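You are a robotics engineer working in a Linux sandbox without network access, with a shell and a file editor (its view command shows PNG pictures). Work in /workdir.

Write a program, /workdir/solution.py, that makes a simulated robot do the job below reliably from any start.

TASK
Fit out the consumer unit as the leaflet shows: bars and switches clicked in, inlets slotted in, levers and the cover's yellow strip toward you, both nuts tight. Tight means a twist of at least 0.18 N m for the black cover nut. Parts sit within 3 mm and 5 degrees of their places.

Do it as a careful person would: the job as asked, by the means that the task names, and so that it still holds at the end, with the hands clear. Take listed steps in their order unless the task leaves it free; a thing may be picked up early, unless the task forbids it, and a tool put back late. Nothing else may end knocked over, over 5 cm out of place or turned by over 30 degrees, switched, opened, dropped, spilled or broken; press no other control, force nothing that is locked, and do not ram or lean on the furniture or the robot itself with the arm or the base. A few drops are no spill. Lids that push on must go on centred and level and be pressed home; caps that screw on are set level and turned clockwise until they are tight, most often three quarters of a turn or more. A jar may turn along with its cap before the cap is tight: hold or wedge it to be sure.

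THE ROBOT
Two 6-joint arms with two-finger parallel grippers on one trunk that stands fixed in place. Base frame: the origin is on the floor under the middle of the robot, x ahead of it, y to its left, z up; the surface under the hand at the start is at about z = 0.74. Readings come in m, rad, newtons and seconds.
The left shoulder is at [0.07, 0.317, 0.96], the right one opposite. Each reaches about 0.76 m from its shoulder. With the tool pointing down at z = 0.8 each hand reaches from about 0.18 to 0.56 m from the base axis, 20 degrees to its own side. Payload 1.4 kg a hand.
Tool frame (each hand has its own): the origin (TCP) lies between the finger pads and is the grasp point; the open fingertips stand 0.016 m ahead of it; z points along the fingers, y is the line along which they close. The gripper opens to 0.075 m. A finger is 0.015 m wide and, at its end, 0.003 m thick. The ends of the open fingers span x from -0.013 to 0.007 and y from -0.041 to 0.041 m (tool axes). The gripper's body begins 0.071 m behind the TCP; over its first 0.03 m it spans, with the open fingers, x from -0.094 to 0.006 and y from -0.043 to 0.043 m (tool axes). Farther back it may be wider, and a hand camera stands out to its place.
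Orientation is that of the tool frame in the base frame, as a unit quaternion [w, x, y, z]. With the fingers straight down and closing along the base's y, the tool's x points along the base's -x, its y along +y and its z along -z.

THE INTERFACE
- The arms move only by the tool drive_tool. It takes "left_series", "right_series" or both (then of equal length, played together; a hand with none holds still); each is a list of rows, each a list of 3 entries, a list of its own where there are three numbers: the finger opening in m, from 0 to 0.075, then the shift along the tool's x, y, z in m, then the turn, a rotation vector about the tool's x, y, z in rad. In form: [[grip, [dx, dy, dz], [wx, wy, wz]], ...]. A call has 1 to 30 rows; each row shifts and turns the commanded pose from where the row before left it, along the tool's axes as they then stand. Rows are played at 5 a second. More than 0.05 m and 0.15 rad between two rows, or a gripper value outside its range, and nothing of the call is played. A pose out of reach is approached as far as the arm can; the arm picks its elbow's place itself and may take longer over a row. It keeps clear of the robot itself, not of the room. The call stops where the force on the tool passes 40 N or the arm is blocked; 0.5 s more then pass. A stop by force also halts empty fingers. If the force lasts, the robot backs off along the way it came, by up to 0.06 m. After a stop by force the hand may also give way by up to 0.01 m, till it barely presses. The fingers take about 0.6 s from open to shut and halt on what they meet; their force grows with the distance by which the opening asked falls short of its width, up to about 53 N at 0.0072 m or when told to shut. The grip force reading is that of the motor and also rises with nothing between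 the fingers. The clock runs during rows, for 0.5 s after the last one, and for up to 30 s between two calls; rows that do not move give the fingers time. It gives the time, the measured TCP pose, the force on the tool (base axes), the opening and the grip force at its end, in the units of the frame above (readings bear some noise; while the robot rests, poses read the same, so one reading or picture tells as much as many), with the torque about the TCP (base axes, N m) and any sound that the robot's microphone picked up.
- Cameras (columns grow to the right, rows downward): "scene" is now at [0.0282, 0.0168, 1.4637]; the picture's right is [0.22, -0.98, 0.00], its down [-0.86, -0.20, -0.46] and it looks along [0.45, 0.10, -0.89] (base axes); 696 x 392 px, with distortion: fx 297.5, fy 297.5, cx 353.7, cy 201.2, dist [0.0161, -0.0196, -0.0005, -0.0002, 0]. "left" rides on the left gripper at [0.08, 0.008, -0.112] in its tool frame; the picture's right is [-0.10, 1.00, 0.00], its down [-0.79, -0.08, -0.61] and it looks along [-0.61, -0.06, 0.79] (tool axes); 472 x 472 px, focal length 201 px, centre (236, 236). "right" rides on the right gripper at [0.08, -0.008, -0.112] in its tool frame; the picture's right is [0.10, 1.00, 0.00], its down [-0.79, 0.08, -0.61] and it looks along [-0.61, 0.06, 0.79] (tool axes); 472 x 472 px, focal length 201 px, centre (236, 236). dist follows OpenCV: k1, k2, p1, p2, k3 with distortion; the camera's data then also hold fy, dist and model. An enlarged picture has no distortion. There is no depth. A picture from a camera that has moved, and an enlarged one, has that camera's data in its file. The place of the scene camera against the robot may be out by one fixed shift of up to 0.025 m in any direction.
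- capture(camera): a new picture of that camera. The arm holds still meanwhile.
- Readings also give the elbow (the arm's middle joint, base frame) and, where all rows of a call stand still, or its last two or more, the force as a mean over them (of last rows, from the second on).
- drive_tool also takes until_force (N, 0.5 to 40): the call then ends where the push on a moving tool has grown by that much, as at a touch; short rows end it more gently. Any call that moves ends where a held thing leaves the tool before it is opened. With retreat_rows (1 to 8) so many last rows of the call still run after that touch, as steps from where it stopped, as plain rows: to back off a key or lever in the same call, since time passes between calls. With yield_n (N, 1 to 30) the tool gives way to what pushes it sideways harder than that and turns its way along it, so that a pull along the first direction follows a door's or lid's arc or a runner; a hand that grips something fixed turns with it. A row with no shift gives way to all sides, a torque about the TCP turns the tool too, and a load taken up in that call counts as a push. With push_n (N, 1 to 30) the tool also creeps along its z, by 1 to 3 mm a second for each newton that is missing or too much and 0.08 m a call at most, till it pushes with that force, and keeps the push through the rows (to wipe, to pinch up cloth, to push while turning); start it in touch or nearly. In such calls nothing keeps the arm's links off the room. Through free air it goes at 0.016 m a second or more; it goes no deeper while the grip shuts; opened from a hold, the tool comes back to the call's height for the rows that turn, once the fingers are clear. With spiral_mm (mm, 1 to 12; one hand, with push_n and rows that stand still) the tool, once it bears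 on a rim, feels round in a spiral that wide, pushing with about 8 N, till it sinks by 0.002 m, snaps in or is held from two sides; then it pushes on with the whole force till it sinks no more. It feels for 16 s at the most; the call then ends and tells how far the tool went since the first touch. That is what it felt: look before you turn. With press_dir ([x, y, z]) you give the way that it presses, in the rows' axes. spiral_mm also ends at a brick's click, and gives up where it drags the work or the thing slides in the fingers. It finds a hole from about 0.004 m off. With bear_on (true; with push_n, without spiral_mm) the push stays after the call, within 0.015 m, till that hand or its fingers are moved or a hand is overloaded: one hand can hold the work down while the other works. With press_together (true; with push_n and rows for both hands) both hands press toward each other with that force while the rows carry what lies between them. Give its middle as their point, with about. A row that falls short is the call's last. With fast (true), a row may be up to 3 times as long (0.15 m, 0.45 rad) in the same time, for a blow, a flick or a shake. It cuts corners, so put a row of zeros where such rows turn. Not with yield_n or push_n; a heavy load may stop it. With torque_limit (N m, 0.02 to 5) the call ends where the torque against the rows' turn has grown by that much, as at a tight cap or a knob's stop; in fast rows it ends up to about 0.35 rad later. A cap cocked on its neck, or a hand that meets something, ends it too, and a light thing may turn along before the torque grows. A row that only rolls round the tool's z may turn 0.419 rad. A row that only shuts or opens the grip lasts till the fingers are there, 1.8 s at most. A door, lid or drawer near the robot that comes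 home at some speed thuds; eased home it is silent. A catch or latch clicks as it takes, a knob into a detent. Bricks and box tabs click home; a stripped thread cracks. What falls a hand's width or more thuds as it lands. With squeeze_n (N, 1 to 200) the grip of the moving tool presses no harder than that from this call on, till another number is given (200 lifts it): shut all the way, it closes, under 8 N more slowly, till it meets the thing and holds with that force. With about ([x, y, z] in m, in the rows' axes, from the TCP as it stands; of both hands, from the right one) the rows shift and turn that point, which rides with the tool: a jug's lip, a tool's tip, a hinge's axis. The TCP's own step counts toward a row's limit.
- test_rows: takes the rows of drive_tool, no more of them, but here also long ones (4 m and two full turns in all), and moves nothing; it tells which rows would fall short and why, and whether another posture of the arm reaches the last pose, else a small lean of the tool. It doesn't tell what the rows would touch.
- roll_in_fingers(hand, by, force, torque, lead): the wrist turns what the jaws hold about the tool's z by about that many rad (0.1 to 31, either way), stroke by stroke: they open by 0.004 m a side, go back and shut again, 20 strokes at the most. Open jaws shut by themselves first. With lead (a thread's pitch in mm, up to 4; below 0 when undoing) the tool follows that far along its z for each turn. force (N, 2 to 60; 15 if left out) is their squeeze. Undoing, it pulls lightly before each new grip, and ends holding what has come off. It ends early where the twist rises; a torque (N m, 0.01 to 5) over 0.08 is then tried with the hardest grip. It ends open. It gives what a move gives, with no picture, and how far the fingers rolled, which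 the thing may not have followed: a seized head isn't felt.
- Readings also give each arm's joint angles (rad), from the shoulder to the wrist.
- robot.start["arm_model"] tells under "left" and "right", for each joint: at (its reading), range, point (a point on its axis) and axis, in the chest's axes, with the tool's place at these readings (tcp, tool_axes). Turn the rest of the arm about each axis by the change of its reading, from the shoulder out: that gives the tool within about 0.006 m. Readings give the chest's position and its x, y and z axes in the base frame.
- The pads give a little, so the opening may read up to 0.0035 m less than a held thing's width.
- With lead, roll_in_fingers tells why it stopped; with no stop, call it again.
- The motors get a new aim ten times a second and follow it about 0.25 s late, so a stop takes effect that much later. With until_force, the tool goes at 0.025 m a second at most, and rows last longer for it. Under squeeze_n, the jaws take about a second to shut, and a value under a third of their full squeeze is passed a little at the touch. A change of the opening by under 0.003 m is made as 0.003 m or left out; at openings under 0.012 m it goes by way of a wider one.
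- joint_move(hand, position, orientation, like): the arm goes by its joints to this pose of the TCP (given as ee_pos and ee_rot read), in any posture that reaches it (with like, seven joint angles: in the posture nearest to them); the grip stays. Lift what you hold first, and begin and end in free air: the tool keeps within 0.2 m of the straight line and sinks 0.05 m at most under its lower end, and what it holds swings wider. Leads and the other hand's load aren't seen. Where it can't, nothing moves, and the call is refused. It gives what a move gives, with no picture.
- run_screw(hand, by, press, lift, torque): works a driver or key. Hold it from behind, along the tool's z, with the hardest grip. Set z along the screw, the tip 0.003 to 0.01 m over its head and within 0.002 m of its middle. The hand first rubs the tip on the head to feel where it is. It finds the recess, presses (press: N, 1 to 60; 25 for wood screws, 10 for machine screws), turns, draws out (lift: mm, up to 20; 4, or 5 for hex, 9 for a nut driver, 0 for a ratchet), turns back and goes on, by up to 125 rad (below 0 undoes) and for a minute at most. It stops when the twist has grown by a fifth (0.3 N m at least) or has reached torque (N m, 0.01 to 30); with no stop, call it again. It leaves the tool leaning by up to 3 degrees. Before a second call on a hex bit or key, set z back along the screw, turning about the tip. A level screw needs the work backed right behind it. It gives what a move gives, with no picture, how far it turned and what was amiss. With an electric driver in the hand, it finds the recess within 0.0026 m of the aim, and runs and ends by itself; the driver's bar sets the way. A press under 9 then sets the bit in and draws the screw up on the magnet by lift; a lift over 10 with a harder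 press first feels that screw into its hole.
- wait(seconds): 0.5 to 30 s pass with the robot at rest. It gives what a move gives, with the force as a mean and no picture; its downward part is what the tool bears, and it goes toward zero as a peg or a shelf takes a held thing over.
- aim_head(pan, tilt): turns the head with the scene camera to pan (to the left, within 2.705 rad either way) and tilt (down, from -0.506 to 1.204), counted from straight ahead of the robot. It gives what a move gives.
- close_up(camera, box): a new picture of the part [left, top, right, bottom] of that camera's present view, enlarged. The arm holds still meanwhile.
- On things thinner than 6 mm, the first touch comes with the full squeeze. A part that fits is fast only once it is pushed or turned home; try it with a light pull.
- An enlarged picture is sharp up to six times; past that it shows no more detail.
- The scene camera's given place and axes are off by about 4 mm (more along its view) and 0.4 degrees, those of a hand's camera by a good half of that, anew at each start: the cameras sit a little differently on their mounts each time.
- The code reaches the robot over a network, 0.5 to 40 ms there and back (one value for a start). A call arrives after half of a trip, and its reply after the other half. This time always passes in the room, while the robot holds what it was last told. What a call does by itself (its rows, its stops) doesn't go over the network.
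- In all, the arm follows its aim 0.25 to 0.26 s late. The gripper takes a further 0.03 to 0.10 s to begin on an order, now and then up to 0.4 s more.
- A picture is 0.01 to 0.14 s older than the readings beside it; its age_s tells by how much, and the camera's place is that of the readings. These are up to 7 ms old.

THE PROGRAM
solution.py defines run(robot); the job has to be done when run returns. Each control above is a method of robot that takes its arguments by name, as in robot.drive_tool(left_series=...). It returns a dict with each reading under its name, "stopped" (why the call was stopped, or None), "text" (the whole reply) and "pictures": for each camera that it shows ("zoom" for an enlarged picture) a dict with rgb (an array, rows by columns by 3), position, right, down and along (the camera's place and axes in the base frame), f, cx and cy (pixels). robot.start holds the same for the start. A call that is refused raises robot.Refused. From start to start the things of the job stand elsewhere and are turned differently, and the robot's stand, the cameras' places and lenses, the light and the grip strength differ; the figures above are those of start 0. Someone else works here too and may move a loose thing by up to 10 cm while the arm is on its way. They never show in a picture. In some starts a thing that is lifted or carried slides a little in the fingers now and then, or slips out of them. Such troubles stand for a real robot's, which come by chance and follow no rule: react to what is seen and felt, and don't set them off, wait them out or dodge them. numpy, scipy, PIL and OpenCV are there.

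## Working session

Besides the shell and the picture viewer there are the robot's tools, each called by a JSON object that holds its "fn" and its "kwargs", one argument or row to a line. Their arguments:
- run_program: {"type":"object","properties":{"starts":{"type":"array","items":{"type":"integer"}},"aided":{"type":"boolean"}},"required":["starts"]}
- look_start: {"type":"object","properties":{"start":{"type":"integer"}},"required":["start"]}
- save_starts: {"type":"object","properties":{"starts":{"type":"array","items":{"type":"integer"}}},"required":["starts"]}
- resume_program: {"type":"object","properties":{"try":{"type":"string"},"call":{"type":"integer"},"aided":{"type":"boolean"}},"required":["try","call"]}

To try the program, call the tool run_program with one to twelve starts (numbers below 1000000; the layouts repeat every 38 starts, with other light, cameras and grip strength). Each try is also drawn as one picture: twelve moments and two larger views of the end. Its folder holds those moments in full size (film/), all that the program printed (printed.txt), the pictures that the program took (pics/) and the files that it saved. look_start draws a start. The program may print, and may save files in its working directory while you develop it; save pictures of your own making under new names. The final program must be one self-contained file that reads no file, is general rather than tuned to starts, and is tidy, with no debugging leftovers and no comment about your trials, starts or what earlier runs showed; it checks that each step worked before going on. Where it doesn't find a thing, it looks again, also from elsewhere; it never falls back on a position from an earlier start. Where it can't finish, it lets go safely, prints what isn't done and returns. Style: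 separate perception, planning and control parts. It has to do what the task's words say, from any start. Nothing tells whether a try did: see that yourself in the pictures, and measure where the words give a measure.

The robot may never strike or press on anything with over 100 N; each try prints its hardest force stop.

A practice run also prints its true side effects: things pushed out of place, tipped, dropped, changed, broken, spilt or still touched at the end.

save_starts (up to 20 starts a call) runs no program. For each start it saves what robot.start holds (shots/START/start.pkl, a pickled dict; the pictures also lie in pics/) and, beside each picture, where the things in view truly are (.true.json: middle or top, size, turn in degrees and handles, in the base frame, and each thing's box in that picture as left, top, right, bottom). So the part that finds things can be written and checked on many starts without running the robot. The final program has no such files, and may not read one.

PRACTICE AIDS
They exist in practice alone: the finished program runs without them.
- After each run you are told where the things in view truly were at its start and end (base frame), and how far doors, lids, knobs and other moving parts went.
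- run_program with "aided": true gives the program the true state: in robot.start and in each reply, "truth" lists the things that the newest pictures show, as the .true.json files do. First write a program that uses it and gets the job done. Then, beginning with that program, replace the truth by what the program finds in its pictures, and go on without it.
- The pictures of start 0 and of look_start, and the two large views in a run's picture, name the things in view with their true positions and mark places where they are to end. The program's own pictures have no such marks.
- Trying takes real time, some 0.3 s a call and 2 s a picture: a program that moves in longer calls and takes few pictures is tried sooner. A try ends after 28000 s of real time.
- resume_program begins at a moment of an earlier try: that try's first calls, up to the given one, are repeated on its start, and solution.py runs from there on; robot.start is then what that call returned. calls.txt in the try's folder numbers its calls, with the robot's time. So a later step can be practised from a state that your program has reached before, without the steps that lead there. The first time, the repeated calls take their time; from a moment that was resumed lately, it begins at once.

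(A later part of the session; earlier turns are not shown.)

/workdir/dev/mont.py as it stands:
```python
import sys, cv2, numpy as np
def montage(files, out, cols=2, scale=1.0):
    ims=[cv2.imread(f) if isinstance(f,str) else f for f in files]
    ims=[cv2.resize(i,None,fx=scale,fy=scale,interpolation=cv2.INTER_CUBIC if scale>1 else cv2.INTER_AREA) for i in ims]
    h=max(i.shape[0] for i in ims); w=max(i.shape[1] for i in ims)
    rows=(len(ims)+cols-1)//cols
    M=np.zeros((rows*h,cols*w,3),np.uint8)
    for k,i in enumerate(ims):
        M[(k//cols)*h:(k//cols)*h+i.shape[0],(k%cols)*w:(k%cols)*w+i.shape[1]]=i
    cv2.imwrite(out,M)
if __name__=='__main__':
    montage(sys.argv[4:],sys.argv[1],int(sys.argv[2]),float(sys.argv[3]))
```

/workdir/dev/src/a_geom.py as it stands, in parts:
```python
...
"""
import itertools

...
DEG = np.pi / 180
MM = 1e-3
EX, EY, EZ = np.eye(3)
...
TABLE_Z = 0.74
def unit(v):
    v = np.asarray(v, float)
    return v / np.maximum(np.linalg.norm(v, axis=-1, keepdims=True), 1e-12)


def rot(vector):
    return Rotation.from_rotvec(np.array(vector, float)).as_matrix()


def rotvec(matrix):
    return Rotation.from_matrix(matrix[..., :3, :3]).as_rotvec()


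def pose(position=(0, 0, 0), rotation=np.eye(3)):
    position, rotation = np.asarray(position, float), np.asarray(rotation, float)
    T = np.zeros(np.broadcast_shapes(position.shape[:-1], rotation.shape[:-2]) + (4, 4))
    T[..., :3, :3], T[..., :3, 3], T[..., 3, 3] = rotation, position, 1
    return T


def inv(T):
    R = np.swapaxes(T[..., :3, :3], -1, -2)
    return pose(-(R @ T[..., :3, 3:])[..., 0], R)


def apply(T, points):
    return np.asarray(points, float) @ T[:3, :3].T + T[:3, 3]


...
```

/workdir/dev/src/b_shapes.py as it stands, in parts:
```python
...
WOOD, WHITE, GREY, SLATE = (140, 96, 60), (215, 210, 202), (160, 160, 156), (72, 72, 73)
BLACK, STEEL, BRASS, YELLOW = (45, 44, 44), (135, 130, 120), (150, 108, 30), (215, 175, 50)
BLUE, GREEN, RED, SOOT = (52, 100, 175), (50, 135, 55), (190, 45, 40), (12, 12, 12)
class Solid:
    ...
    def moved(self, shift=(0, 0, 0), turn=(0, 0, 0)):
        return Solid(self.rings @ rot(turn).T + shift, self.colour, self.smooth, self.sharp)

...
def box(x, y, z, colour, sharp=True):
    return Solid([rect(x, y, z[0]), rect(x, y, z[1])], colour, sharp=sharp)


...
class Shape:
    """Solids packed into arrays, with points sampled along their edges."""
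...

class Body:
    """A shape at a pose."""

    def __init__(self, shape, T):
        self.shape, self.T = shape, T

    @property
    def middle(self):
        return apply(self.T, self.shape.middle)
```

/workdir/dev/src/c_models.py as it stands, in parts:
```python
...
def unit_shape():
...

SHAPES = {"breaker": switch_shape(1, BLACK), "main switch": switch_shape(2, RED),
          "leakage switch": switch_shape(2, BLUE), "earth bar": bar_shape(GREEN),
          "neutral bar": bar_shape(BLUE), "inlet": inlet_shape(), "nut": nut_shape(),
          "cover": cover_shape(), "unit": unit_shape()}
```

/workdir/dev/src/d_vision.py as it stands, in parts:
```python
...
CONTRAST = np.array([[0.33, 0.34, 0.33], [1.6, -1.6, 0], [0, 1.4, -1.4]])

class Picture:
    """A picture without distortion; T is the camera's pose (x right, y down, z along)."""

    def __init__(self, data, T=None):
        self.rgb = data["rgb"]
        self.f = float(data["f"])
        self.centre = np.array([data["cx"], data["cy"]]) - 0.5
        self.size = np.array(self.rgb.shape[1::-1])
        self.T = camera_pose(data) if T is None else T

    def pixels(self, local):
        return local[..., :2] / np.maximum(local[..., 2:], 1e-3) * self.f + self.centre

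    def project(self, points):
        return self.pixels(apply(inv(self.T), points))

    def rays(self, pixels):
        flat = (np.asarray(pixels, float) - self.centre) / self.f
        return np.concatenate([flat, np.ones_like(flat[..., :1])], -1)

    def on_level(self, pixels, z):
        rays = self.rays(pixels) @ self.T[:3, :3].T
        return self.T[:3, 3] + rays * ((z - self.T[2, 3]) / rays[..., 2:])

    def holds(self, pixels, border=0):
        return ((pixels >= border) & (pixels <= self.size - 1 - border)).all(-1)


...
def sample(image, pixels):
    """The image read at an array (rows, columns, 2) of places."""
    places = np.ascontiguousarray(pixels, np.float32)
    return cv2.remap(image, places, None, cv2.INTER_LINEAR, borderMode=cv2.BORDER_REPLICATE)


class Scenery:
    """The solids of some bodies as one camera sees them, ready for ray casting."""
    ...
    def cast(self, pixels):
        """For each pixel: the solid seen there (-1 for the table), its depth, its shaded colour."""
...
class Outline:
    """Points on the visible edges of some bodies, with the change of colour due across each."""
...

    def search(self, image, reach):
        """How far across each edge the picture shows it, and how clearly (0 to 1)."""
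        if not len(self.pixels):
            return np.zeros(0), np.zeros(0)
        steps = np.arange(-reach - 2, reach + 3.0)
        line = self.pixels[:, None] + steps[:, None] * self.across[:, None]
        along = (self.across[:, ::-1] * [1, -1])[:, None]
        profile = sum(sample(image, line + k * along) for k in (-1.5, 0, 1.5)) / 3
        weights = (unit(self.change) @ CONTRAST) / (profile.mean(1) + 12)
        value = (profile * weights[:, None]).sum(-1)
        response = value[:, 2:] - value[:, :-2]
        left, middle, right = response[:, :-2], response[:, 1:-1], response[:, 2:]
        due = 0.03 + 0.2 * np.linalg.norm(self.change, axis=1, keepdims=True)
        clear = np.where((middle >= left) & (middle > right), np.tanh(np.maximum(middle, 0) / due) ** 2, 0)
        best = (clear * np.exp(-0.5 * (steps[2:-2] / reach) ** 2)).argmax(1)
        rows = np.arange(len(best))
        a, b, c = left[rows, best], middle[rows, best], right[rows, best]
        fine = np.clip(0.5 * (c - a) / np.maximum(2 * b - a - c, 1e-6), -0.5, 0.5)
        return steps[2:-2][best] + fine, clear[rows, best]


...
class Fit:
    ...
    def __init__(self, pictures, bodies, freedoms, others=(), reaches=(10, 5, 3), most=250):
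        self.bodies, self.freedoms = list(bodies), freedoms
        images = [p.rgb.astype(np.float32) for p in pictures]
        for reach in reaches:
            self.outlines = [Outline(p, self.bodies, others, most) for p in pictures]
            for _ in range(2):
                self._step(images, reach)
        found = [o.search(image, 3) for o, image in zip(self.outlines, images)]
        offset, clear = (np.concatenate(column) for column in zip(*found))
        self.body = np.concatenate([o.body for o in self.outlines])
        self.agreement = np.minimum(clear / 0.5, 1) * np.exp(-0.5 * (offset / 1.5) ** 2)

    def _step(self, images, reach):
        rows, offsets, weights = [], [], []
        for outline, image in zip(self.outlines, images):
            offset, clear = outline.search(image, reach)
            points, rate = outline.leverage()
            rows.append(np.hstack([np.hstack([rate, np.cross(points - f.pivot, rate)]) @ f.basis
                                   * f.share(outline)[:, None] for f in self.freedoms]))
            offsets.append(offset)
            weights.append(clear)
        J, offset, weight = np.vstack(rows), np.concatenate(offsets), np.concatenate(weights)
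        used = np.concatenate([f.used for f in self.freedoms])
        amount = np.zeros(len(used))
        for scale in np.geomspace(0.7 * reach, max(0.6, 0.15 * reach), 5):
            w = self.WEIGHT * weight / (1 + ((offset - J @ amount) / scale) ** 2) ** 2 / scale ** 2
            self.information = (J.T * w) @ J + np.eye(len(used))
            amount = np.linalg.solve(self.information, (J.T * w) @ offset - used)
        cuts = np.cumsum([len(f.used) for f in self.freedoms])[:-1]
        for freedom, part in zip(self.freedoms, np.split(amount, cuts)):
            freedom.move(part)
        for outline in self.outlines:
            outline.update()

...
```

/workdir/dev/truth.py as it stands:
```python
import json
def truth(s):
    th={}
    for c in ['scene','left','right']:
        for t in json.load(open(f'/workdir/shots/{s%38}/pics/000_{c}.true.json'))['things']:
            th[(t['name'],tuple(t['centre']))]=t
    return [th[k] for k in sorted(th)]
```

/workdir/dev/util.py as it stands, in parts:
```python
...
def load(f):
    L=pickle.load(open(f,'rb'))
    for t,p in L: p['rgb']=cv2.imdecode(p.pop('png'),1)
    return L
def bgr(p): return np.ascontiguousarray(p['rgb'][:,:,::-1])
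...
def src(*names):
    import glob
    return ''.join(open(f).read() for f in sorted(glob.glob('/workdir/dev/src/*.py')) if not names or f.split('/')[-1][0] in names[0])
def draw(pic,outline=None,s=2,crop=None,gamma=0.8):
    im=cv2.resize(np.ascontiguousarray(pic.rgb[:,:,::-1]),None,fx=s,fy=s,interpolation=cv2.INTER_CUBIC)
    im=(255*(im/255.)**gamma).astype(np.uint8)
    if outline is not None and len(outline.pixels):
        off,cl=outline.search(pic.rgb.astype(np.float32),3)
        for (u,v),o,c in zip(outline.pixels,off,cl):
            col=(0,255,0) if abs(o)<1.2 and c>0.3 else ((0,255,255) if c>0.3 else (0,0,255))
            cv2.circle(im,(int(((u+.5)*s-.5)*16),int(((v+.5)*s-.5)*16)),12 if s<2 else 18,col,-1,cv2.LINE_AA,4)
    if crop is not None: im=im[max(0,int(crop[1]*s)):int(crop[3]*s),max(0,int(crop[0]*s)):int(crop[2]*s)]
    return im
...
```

View /tmp/a.png

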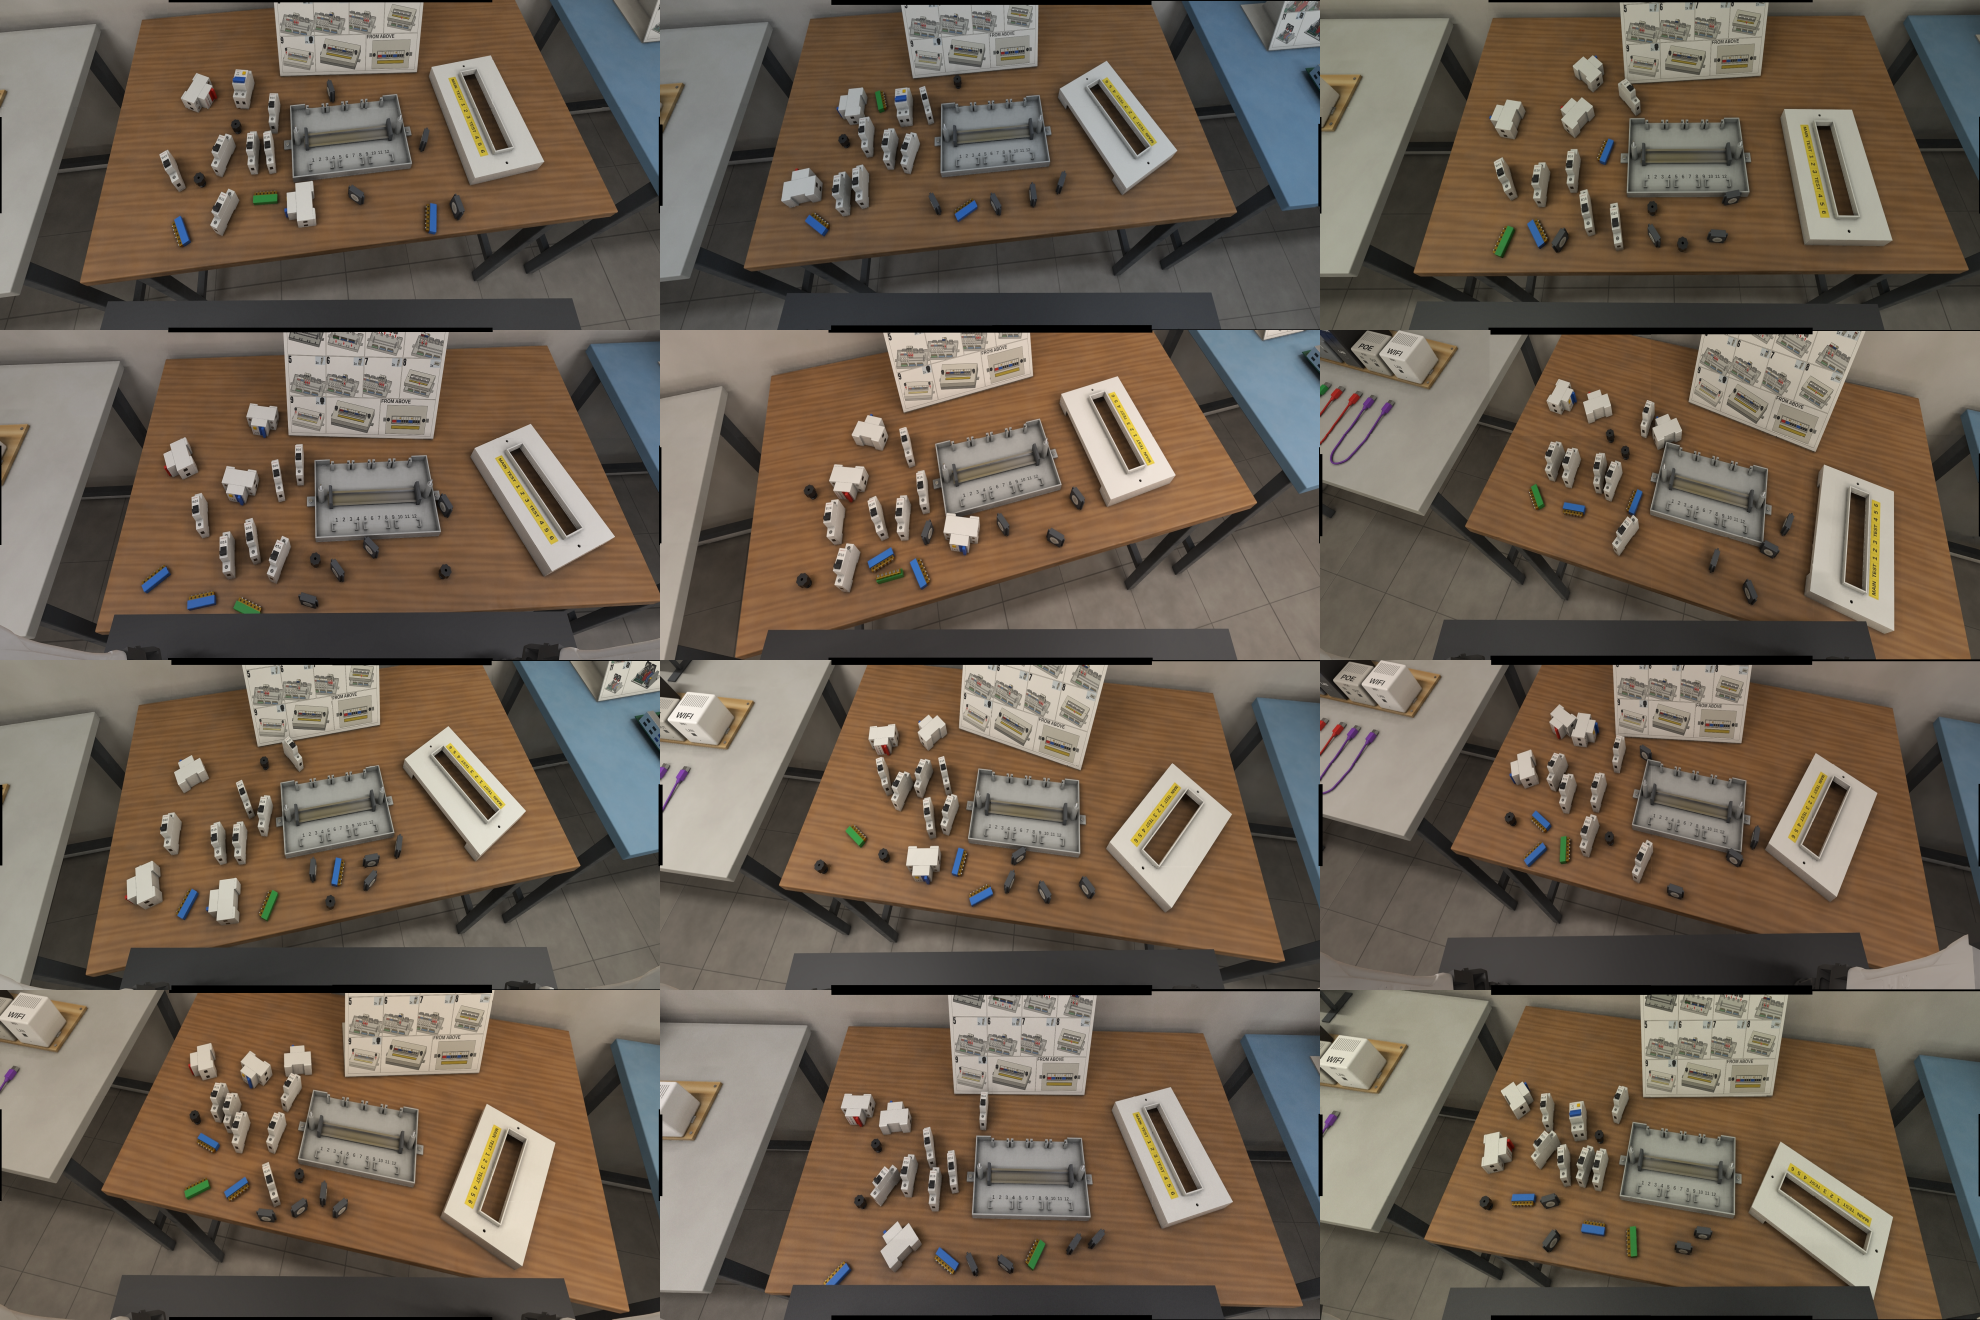

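View /tmp/m8.png

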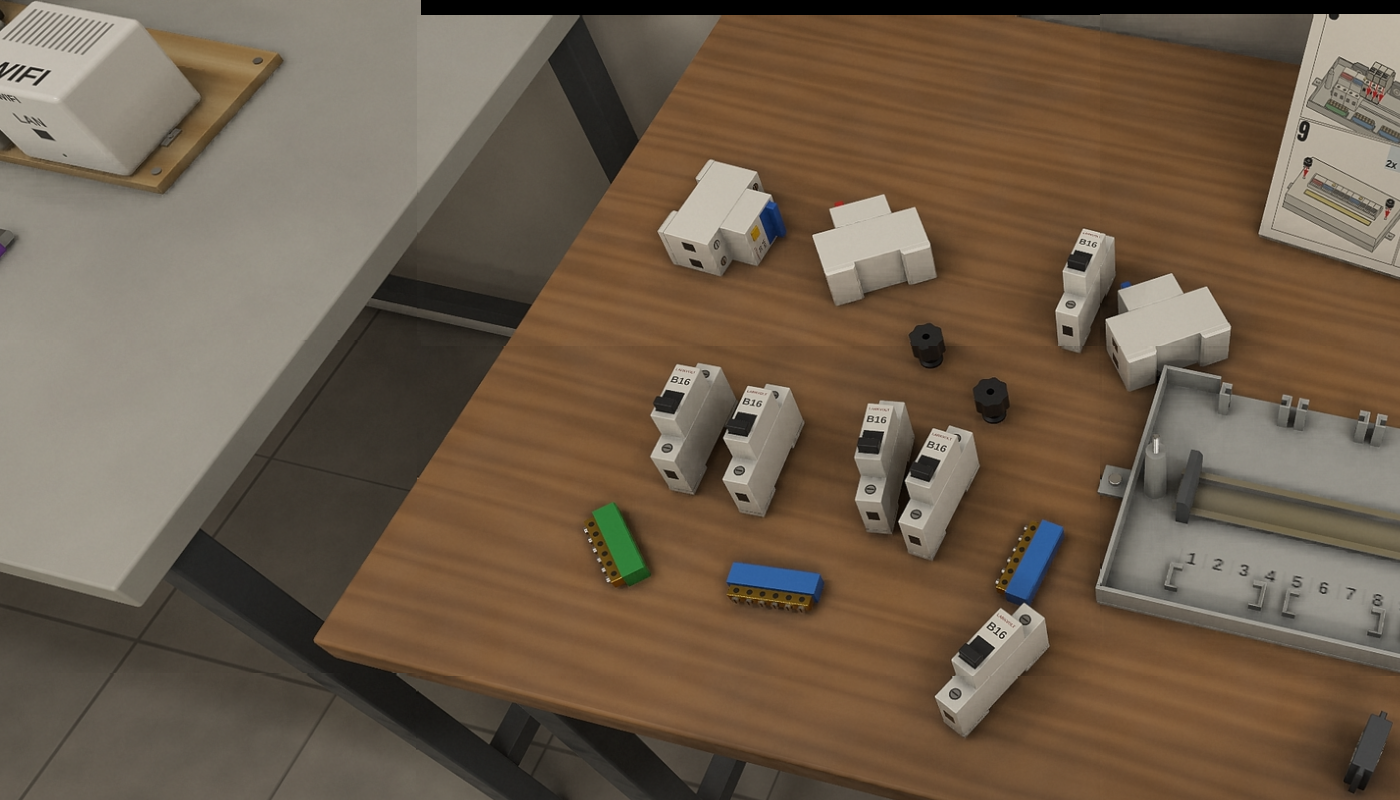

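```bash
cd /workdir/dev; cat > v2.py <<'EOF'
from util import *
ims=[]
for s in (6,8):
    L=load(f'../data/scene_{s}.pkl'); w=[p for t,p in L if t=='whole'][0]; print(w['f'],w['cx'],w['cy'],w['rgb'].shape)
    ims.append(bgr(w))
    ims+= [bgr(p) for t,p in L if isinstance(t,dict)]
montage(ims,'/tmp/a.png',3)
EOF
python3 v2.py; ls ../runs/009_start6/ ../runs/009_start6/film
```

```text
331.7 353.8 199.6 (390, 696, 3)
281.8 354.7 199.8 (390, 696, 3)
../runs/009_start6/:
calls.txt
film
film.png
pics
printed.txt
solution.py

../runs/009_start6/film:
00_0s.png
01_0s.png
02_6s.png
03_6s.png
04_6s.png
05_6s.png
06_6s.png
07_11s.png
08_11s.png
09_11s.png
10_13s.png
11_13s.png
```

View /tmp/a.png

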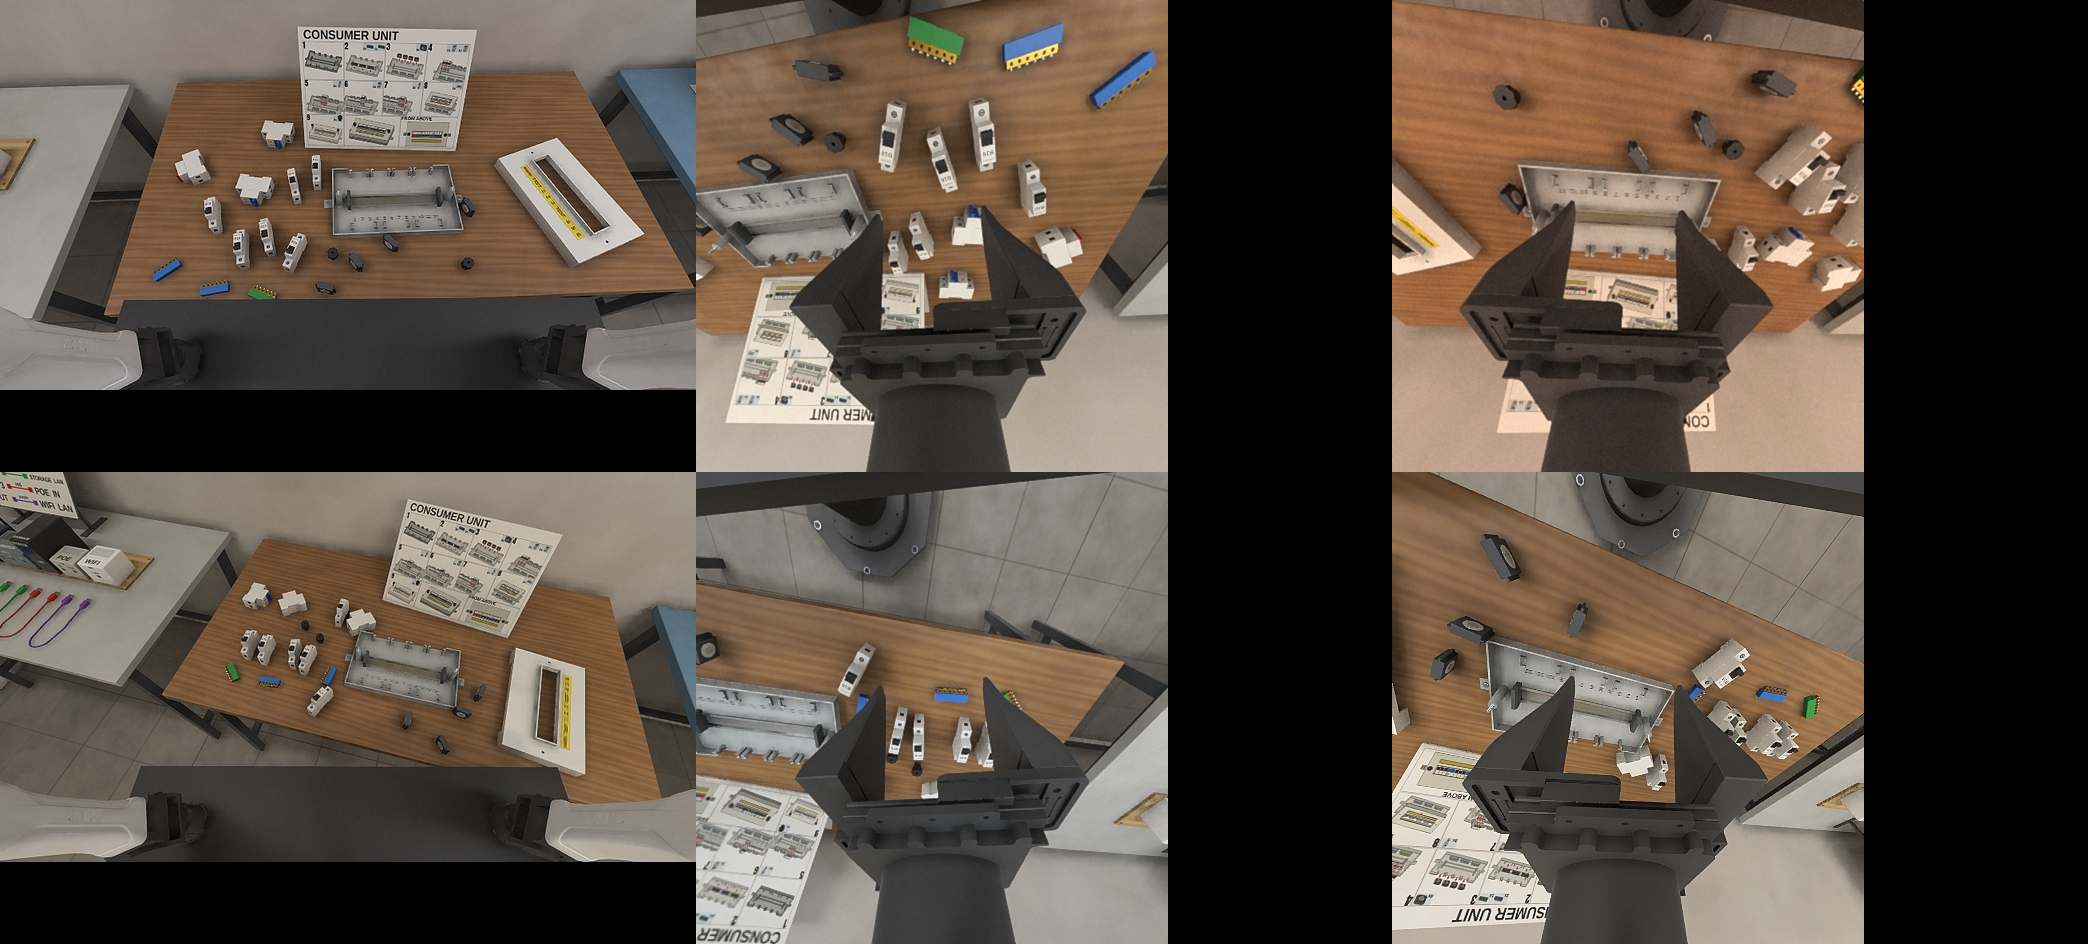

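View /workdir/runs/009_start6/film.png

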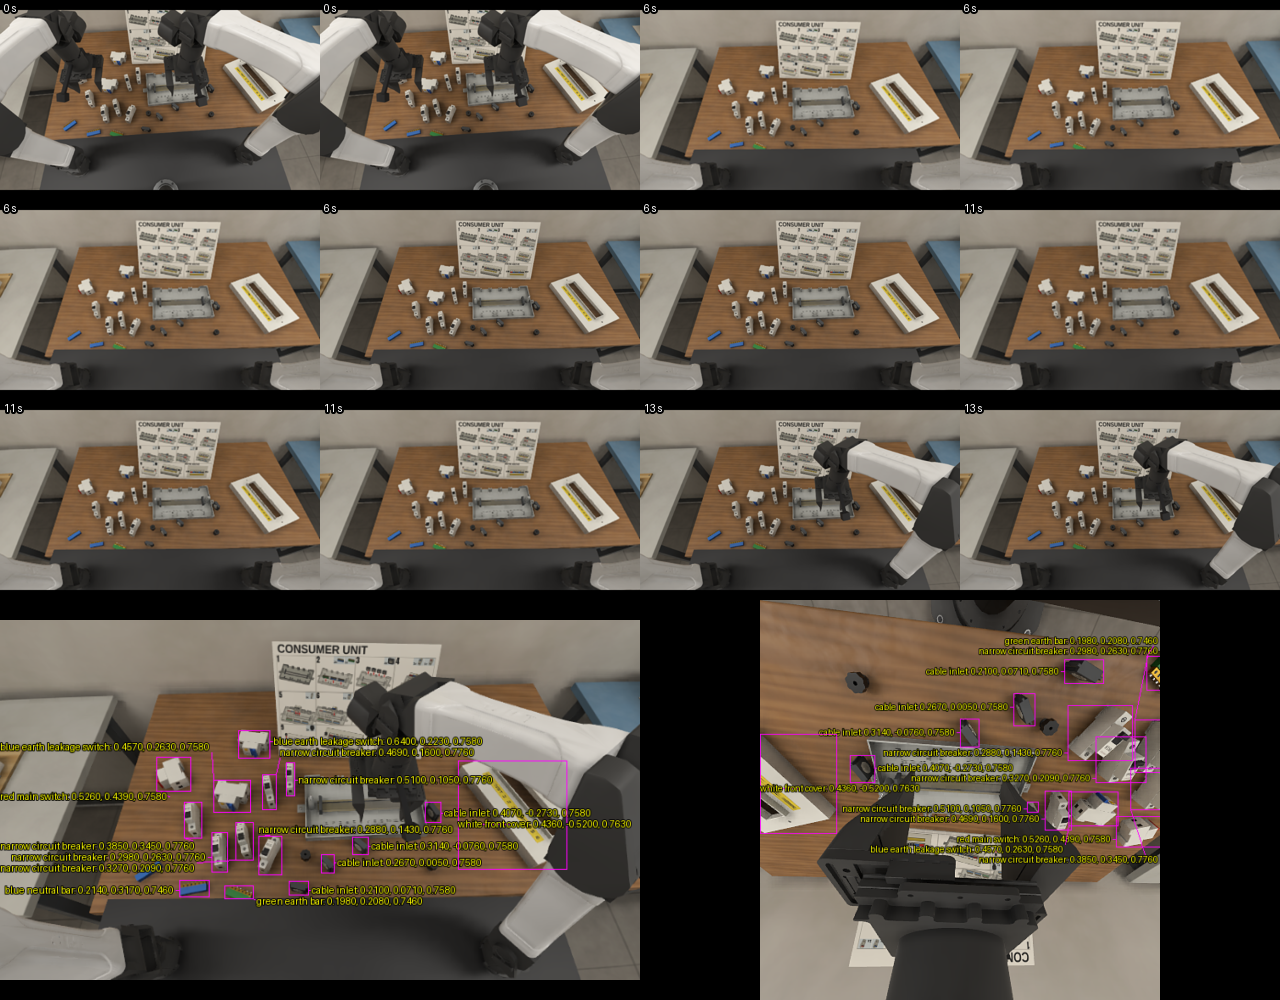

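```bash
cd /workdir/dev; python3 - <<'EOF'
import re
p='src/b_shapes.py'; s=open(p).read()
s=s.replace('''class Body:
    """A shape at a pose."""

    def __init__(self, shape, T):
        self.shape, self.T = shape, T

''','''class Body:
    """A thing of some kind at a pose."""

    def __init__(self, kind, T):
        self.kind, self.T = kind, T

    @property
    def shape(self):
        return SHAPES[self.kind]

''')
open(p,'w').write(s)
p='src/c_models.py'; s=open(p).read()
s=s.replace('''SHAPES = {''','''def leaflet_shape(w=205, h=320, lean=15):
    return Shape([box(w, (0, 2), (0, h), WHITE).moved(turn=-lean * DEG * EX)], 2.5 * MM)


SHAPES = {''').replace('''"unit": unit_shape()}''','''"unit": unit_shape(), "leaflet": leaflet_shape()}
SWITCHES, BARS = ("main switch", "leakage switch", "breaker"), ("earth bar", "neutral bar")


def resting(kind, up, x=0.0, y=0.0, yaw=0.0):
    """The pose of a thing that rests on the table with this axis up and its middle over x, y."""
    shape = SHAPES[kind]
    R = rot(yaw * EZ) @ Rotation.align_vectors([EZ], [up])[0].as_matrix()
    middle = R @ shape.middle
    return pose((x - middle[0], y - middle[1], TABLE_Z - (shape.corners @ R[2]).min()), R)''')
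open(p,'w').write(s)
p='src/d_vision.py'; s=open(p).read()
s=s.replace('''

class Picture:''','''
PALETTE = np.array([WOOD, WHITE, BLUE, GREEN, RED, YELLOW], float)
WOODEN, LIGHT, DARK = 0, 1, len(PALETTE)


def classify(colours):
    """The palette entry with the nearest hue; DARK for dark shades of white."""
    hue = np.log(colours + 12) @ CONTRAST[1:].T
    nearest = np.linalg.norm(hue[:, None] - np.log(PALETTE + 12) @ CONTRAST[1:].T, axis=2).argmin(1)
    return np.where((nearest == LIGHT) & (colours.mean(1) < 88), DARK, nearest).astype(np.uint8)


def colour_table(rgb):
    """The class of every colour for the camera that took this picture of the wooden table."""
    colours = rgb[::3, ::3].reshape(-1, 3).astype(float)
    _, reddish, yellowish = (np.log(colours + 12) @ CONTRAST.T).T
    wooden = (reddish > 0.3) & (yellowish > 0.25) & (reddish + yellowish > 0.75)
    for _ in range(3):
        gain = WOOD / np.median(colours[wooden], 0)
        wooden = classify(colours * gain) == WOODEN
    return classify((4 * np.indices((64, 64, 64)).reshape(3, -1).T + 1.5) * gain).reshape(64, 64, 64)


class Picture:''',1)
s=s.replace('''    def __init__(self, data, T=None):
        self.rgb = data["rgb"]
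''','''    def __init__(self, data, table, T=None):
        self.rgb, self.table = data["rgb"], table
''')
s=s.replace('''    def pixels(self, local):''','''    @functools.cached_property
    def image(self):
        return self.rgb.astype(np.float32)

    @functools.cached_property
    def classes(self):
        return self.table[tuple(np.moveaxis(cv2.medianBlur(self.rgb, 3) // 4, 2, 0))]

    def classes_at(self, pixels):
        cells = np.clip(np.round(pixels), 0, self.size - 1).astype(int)
        return self.classes[cells[..., 1], cells[..., 0]]

    def grid(self, points, count):
        """About so many pixels, evenly spread over the part of the picture that holds these points."""
        pixels = np.clip(self.project(points).reshape(-1, 2), 0, self.size - 1)
        low, high = pixels.min(0), pixels.max(0) + 1
        step = np.sqrt(np.prod(high - low) / count)
        return np.mgrid[low[0]:high[0]:step, low[1]:high[1]:step].reshape(2, -1).T, step

    def pixels(self, local):''')
s=s.replace("images = [p.rgb.astype(np.float32) for p in pictures]\n        ","")
s=s.replace("self._step(images, reach)","self._step(reach)").replace("def _step(self, images, reach)","def _step(self, reach)")
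s=s.replace("[o.search(image, 3) for o, image in zip(self.outlines, images)]","[o.search(3) for o in self.outlines]")
s=s.replace("for outline, image in zip(self.outlines, images):\n            offset, clear = outline.search(image, reach)","for outline in self.outlines:\n            offset, clear = outline.search(reach)")
s=s.replace("def search(self, image, reach)","def search(self, reach)").replace("sample(image, line","sample(self.picture.image, line")
open(p,'w').write(s)
p='src/a_geom.py'; s=open(p).read(); s=s.replace("import itertools","import functools\nimport itertools"); open(p,'w').write(s)
p='util.py'; s=open(p).read(); s=s.replace("outline.search(pic.rgb.astype(np.float32),3)","outline.search(3)"); open(p,'w').write(s)
EOF
cat > src/e_detect.py <<'EOF'


# ======================================================================================
# Perception: finding things on the table
# ======================================================================================

USUAL_UPS = {"main switch": (EZ, EX, -EX), "leakage switch": (EZ, EX, -EX),
             "earth bar": (EZ, EY), "neutral bar": (EZ, EY)}
FALLEN_UPS = {"main switch": (EY, -EY), "leakage switch": (EY, -EY), "breaker": (EX, -EX, EY, -EY),
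              "earth bar": (EX,), "neutral bar": (EX,), "inlet": (EY,), "nut": (-EZ, unit((0, 1, 0.31)))}


def stitched(tiles):
    """One picture's data from enlarged parts of the same view."""
    f = np.mean([t["f"] for t in tiles])
    low = np.min([-np.array([t["cx"], t["cy"]]) / t["f"] for t in tiles], 0)
    high = np.max([(np.array(t["rgb"].shape[1::-1]) - (t["cx"], t["cy"])) / t["f"] for t in tiles], 0)
    (width, height), (cx, cy) = ((high - low) * f).astype(int), -low * f
    rgb = np.zeros((height, width, 3), np.uint8)
    for t in tiles:
        k = f / t["f"]
        warp = np.array([[k, 0, cx - 0.5 - k * (t["cx"] + 1.5)], [0, k, cy - 0.5 - k * (t["cy"] + 1.5)]])
        padded = cv2.copyMakeBorder(t["rgb"], 2, 2, 2, 2, cv2.BORDER_REPLICATE)
        cv2.warpAffine(padded, warp, (width, height), rgb, cv2.INTER_LINEAR, cv2.BORDER_TRANSPARENT)
    return dict(tiles[0], rgb=rgb, f=f, cx=cx, cy=cy)


def coloured_like(picture, body, others, count=900):
    """How well a body's colours match the picture: the share, and a weighted area (cm2)."""
    pixels, step = picture.grid(apply(body.T, body.shape.corners), count)
    scenery = Scenery(picture, [body] + list(others))
    solid, depth, _ = scenery.cast(pixels)
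    mine = scenery.body[solid] == 0
    due, seen = classify(scenery.colour)[solid[mine]], picture.classes_at(pixels[mine])
    plain = np.isin(due, (LIGHT, DARK))
    match = np.where(due == seen, 1, 0.4 * (plain & np.isin(seen, (LIGHT, DARK))))
    area = (100 * step * depth[mine] / picture.f) ** 2
    return match.sum() / (len(match) + 1), float((area * np.where(plain, 2 * match - 1, 4 * match - 1)).sum())


def interfere(a, b):
    """Whether two bodies would take up the same room."""
    for one, other in ((a, b), (b, a)):
        core = one.shape.middle + 0.6 * (one.shape.points[:60] - one.shape.middle)
        points = apply(inv(other.T) @ one.T, core)
        if other.kind != "leaflet" and ((points > other.shape.low) & (points < other.shape.high)).all(1).mean() > 0.25:
            return True
    return False


class Finder:
    """Searches a picture, laid flat on the table's plane, for the top views of things."""
    CELL = 1.25 * MM
    DIRECTIONS = 8

    def __init__(self, picture, low=(0.05, -0.9), high=(1.25, 0.9)):
        self.picture, self.low = picture, np.array(low)
        x, y = np.mgrid[low[0]:high[0]:self.CELL, low[1]:high[1]:self.CELL]
        pixels = picture.project(np.dstack([x, y, np.full_like(x, TABLE_Z)])).astype(np.float32)
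        self.seen = picture.holds(pixels)
        self.classes = cv2.remap(picture.classes, pixels, None, cv2.INTER_NEAREST, borderValue=DARK)
        self.table = self._table_outline()
        flat = cv2.GaussianBlur(np.log(sample(picture.image, pixels) + 12) @ CONTRAST.T.astype(np.float32), (0, 0), 0.6)
        dx, dy = (cv2.Sobel(flat, -1, *order, scale=0.25) for order in ((0, 1), (1, 0)))
        twice, strength = (dx + 1j * dy) ** 2 @ np.ones(3, np.complex64), (dx * dx + dy * dy).sum(2)
        self.direction = self._direction(np.angle(twice) / 2)
        self.edge = (strength > 0.06 ** 2) & (cv2.dilate(self.classes, np.ones((3, 3))) != WOODEN)

    def _direction(self, angle):
        return np.round(angle / np.pi * self.DIRECTIONS).astype(int) % self.DIRECTIONS

    def _table_outline(self):
        wood = cv2.morphologyEx((self.classes == WOODEN).astype(np.uint8), cv2.MORPH_OPEN, np.ones((7, 7)))
        pieces = cv2.findContours(wood, cv2.RETR_EXTERNAL, cv2.CHAIN_APPROX_SIMPLE)[0]
        return cv2.convexHull(max(pieces, key=cv2.contourArea, default=np.zeros((1, 1, 2), np.int32)))

    @functools.cache
    def _marks(self, stride):
        """For each cell, bits for its colour class and for the directions of the edges near it."""
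        marks = np.left_shift(1 << self.DIRECTIONS, self.classes.astype(np.uint16))
        disc = cv2.getStructuringElement(cv2.MORPH_ELLIPSE, (stride + 1 | 1,) * 2)
        for d in range(self.DIRECTIONS):
            marks |= cv2.dilate((self.edge & (self.direction == d)).astype(np.uint8), disc) << d
        return marks.ravel()

    @staticmethod
    @functools.cache
    def _top_view(kind, up):
        """Points on a resting thing with their colour bits, and points on its edges with their normals' angles."""
        body = Body(kind, resting(kind, up))
        view = {"rgb": np.zeros((400, 400, 3)), "f": 3 * 180 / body.shape.radius, "cx": 200, "cy": 200}
        above = Picture(view, None, pose((0, 0, TABLE_Z + 3), np.diag([1, -1, -1])))
        pixels, _ = above.grid(apply(body.T, body.shape.corners), 400)
        scenery = Scenery(above, [body])
        solid, depth, _ = scenery.cast(pixels)
        hits = np.random.default_rng(0).permutation(np.flatnonzero(solid >= 0))[:40]
        faces = apply(above.T, above.rays(pixels[hits]) * depth[hits, None])
        bits = 1 << Finder.DIRECTIONS + classify(scenery.colour[solid[hits]]).astype(int)
        faces[::4] = faces[::4] * (0.9, 0.9, 0) + (0, 0, TABLE_Z + 5 * MM)
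        bits[::4] = 0xFE << Finder.DIRECTIONS
        outline = Outline(above, [body], most=600)
        edges, along = apply(body.T, outline.points[:60]), outline.directions[:60] @ body.T[:3, :3].T
        return faces, bits.astype(np.uint16), edges, np.arctan2(along[:, 1], along[:, 0]) + np.pi / 2

    def guesses(self, kind, up, taken, count):
        """The best matching places of a thing that rests with this axis up, away from those taken."""
        faces, bits, edges, normals = self._top_view(kind, tuple(up))
        radius, eye = SHAPES[kind].radius, self.picture.T[:3, 3]
        stride = 7 if radius > 0.1 else 3 if radius > 0.05 else 2
        marks = self._marks(stride)
        room = cv2.dilate(cv2.fillConvexPoly(np.zeros_like(self.classes), self.table, 1), np.ones((15, 15)))
        room &= cv2.dilate((self.seen & (self.classes != WOODEN)).astype(np.uint8), np.ones((stride ** 2,) * 2))
        for body in taken:
            cells = (apply(body.T, body.shape.corners)[..., :2].reshape(-1, 2) - self.low) / self.CELL
            cv2.fillConvexPoly(room, cv2.convexHull(cells[:, ::-1].astype(np.int32)), 0)
        places = self.low + np.argwhere(room[::stride, ::stride]) * stride * self.CELL

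        def cells(xy):
            return (np.round(xy / self.CELL) @ (self.classes.shape[1], 1)).astype(np.int32)

        points = np.vstack([faces, edges])
        spread = ((eye[2] - TABLE_Z) / np.maximum(eye[2] - points[:, 2], 0.02))[:, None]
        starts = cells(spread[:, None] * (places - eye[:2]))
        found = [np.zeros((0, 4))]
        for yaw in np.arange(0, 2 * np.pi, 1.2 * stride * self.CELL / radius):
            offsets = cells(spread * (points @ rot(yaw * EZ).T)[:, :2] + eye[:2] - self.low)[:, None]
            due = np.r_[bits, 1 << self._direction(normals + yaw - 0.12) | 1 << self._direction(normals + yaw + 0.12)]
            due = due.astype(np.uint16)[:, None]
            likely = np.flatnonzero((marks.take(starts[:10] + offsets[:10], mode="clip") & due[:10] > 0).sum(0) >= 5)
            hits = marks.take(starts[:, likely] + offsets, mode="clip") & due > 0
            score = (hits[:len(faces)].mean(0) + hits[len(faces):].mean(0)) / 2
            found.append(np.column_stack([score, places[likely], np.full(len(likely), yaw)])[score > 0.4])
        found, best = np.vstack(found), []
        while len(found) and len(best) < count:
            score, x, y, yaw = found[found[:, 0].argmax()]
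            best.append(Body(kind, resting(kind, up, x, y, yaw)))
            best[-1].score = score
            found = found[np.hypot(found[:, 1] - x, found[:, 2] - y) > 0.4 * radius]
        return best
EOF
cat > t1.py <<'EOF'
from util import *
import time
exec(src('abcde'))
from truth import truth
for s in range(15):
    L=load(f'../data/scene_{s}.pkl'); t0=time.time()
    m=stitched([p for t,p in L if t=='tile']); pic=Picture(m,colour_table(m['rgb']))
    F=Finder(pic); t1=time.time()
    out=[]
    for k in ('unit','cover','leaflet'):
        g=F.guesses(k,EZ,out,3); out.append(g[0])
        print(s,k,[(round(float(b.score),2),b.middle[:2].round(3).tolist(),round(rotvec(b.T)[2]/DEG)) for b in g[:2]],end=' ')
    print('%.1f %.1f'%(t1-t0,time.time()-t1))
    if s in (4,7): cv2.imwrite(f'/tmp/c{s}.png',np.vstack([PALETTE,[30,30,30]])[pic.classes][::2,::2,::-1].astype(np.uint8))
montage(['/tmp/c4.png','/tmp/c7.png'],'/tmp/a.png',1)
EOF
python3 t1.py
```

```text
0 unit [(0.95, [0.409, 0.132], -77), (0.93, [0.829, 0.115], 9)] 0 cover [(0.97, [0.479, -0.261], 167), (0.88, [0.776, 0.089], 102)] 0 leaflet [(0.74, [0.636, 0.106], 90), (0.67, [0.523, 0.168], 18)] 0.5 0.5
1 unit [(0.93, [0.479, -0.113], -94), (0.92, [0.811, -0.165], -100)] 1 cover [(1.0, [0.435, -0.498], -42), (0.9, [0.855, -0.147], 82)] 1 leaflet [(0.7, [0.348, 0.553], -4), (0.61, [0.339, -0.147], 85)] 0.5 0.4
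2 unit [(0.94, [0.54, -0.042], -100), (0.9, [0.855, 0.019], -97)] 2 cover [(0.99, [0.47, -0.428], 158), (0.86, [0.872, 0.027], 76)] 2 leaflet [(0.63, [0.452, 0.036], -76), (0.62, [0.418, -0.095], 85)] 0.5 0.4
3 unit [(0.92, [0.523, -0.034], -82), (0.91, [0.82, -0.086], -103)] 3 cover [(0.97, [0.566, -0.41], -166), (0.89, [0.811, 0.019], 79)] 3 leaflet [(0.7, [0.339, -0.716], 7), (0.61, [0.426, -0.095], -106)] 0.5 0.4
4 unit [(0.95, [0.531, 0.027], -85), (0.92, [0.846, 0.062], -100)] 4 cover [(0.95, [0.566, -0.349], 30), (0.88, [0.838, 0.15], 95)] 4 leaflet [(0.62, [0.435, -0.06], 102), (0.61, [0.321, -0.611], 7)] 0.5 0.4
5 unit [(0.92, [0.47, -0.078], -88), (0.9, [0.803, -0.147], -103)] 5 cover [(0.97, [0.426, -0.445], -179), (0.92, [0.803, -0.051], 98)] 5 leaflet [(0.65, [0.584, 0.036], -180), (0.6, [0.33, -0.13], 81)] 0.4 0.4
6 unit [(0.92, [0.444, -0.104], -85), (0.92, [0.776, -0.06], -6)] 6 cover [(0.96, [0.444, -0.515], -160), (0.88, [0.706, -0.025], 79)] 6 leaflet [(0.79, [0.619, -0.078], 90), (0.77, [0.619, 0.027], 90)] 0.5 0.7
7 unit [(0.95, [0.523, 0.001], -77), (0.9, [0.872, 0.141], 83)] 7 cover [(0.95, [0.601, -0.34], 16), (0.9, [0.829, 0.054], -78)] 7 leaflet [(0.62, [0.409, 0.062], -57), (0.61, [0.435, -0.069], 113)] 0.5 0.4
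8 unit [(0.94, [0.452, -0.139], -106), (0.9, [0.776, -0.27], 62)] 8 cover [(0.99, [0.33, -0.515], -22), (0.88, [0.698, -0.358], -117)] 8 leaflet [(0.67, [0.505, -0.322], -34), (0.64, [0.636, -0.314], 92)] 0.4 0.5
9 unit [(0.95, [0.488, 0.019], -82), (0.92, [0.803, 0.124], -85)] 9 cover [(0.94, [0.549, -0.366], 36), (0.88, [0.82, 0.141], 95)] 9 leaflet [(0.66, [0.592, 0.168], 32), (0.62, [0.356, 0.001], 35)] 0.5 0.4
10 unit [(0.91, [0.75, -0.121], -118), (0.91, [0.479, -0.078], -97)] 10 cover [(0.99, [0.426, -0.48], 131), (0.81, [0.461, -0.078], -101)] 10 leaflet [(0.7, [0.531, -0.007], -97), (0.69, [0.523, -0.174], -16)] 0.5 0.5
11 unit [(0.92, [0.496, -0.086], -103), (0.9, [0.794, -0.025], -97)] 11 cover [(1.0, [0.452, -0.462], 141), (0.88, [0.838, -0.034], 85)] 11 leaflet [(0.63, [0.636, 0.001], -180), (0.6, [0.601, -0.104], 153)] 0.5 0.5
12 unit [(0.9, [0.488, -0.069], 80), (0.89, [0.846, -0.191], 103)] 12 cover [(0.99, [0.382, -0.428], 148), (0.89, [0.794, -0.182], 95)] 12 leaflet [(0.64, [0.592, -0.069], 169), (0.61, [0.54, -0.244], -90)] 0.5 0.5
13 unit [(0.96, [0.391, -0.078], -91), (0.92, [0.803, -0.034], -6)] 13 cover [(0.97, [0.452, -0.471], -166), (0.88, [0.724, -0.007], 82)] 13 leaflet [(0.8, [0.636, -0.06], 90), (0.71, [0.505, 0.054], 16)] 0.5 0.5
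14 unit [(0.95, [0.409, -0.051], -97), (0.93, [0.811, -0.13], 162)] 14 cover [(0.94, [0.304, -0.41], 56), (0.88, [0.864, -0.182], 85)] 14 leaflet [(0.81, [0.636, -0.156], 90), (0.71, [0.277, -0.121], 81)] 0.5 0.5
```

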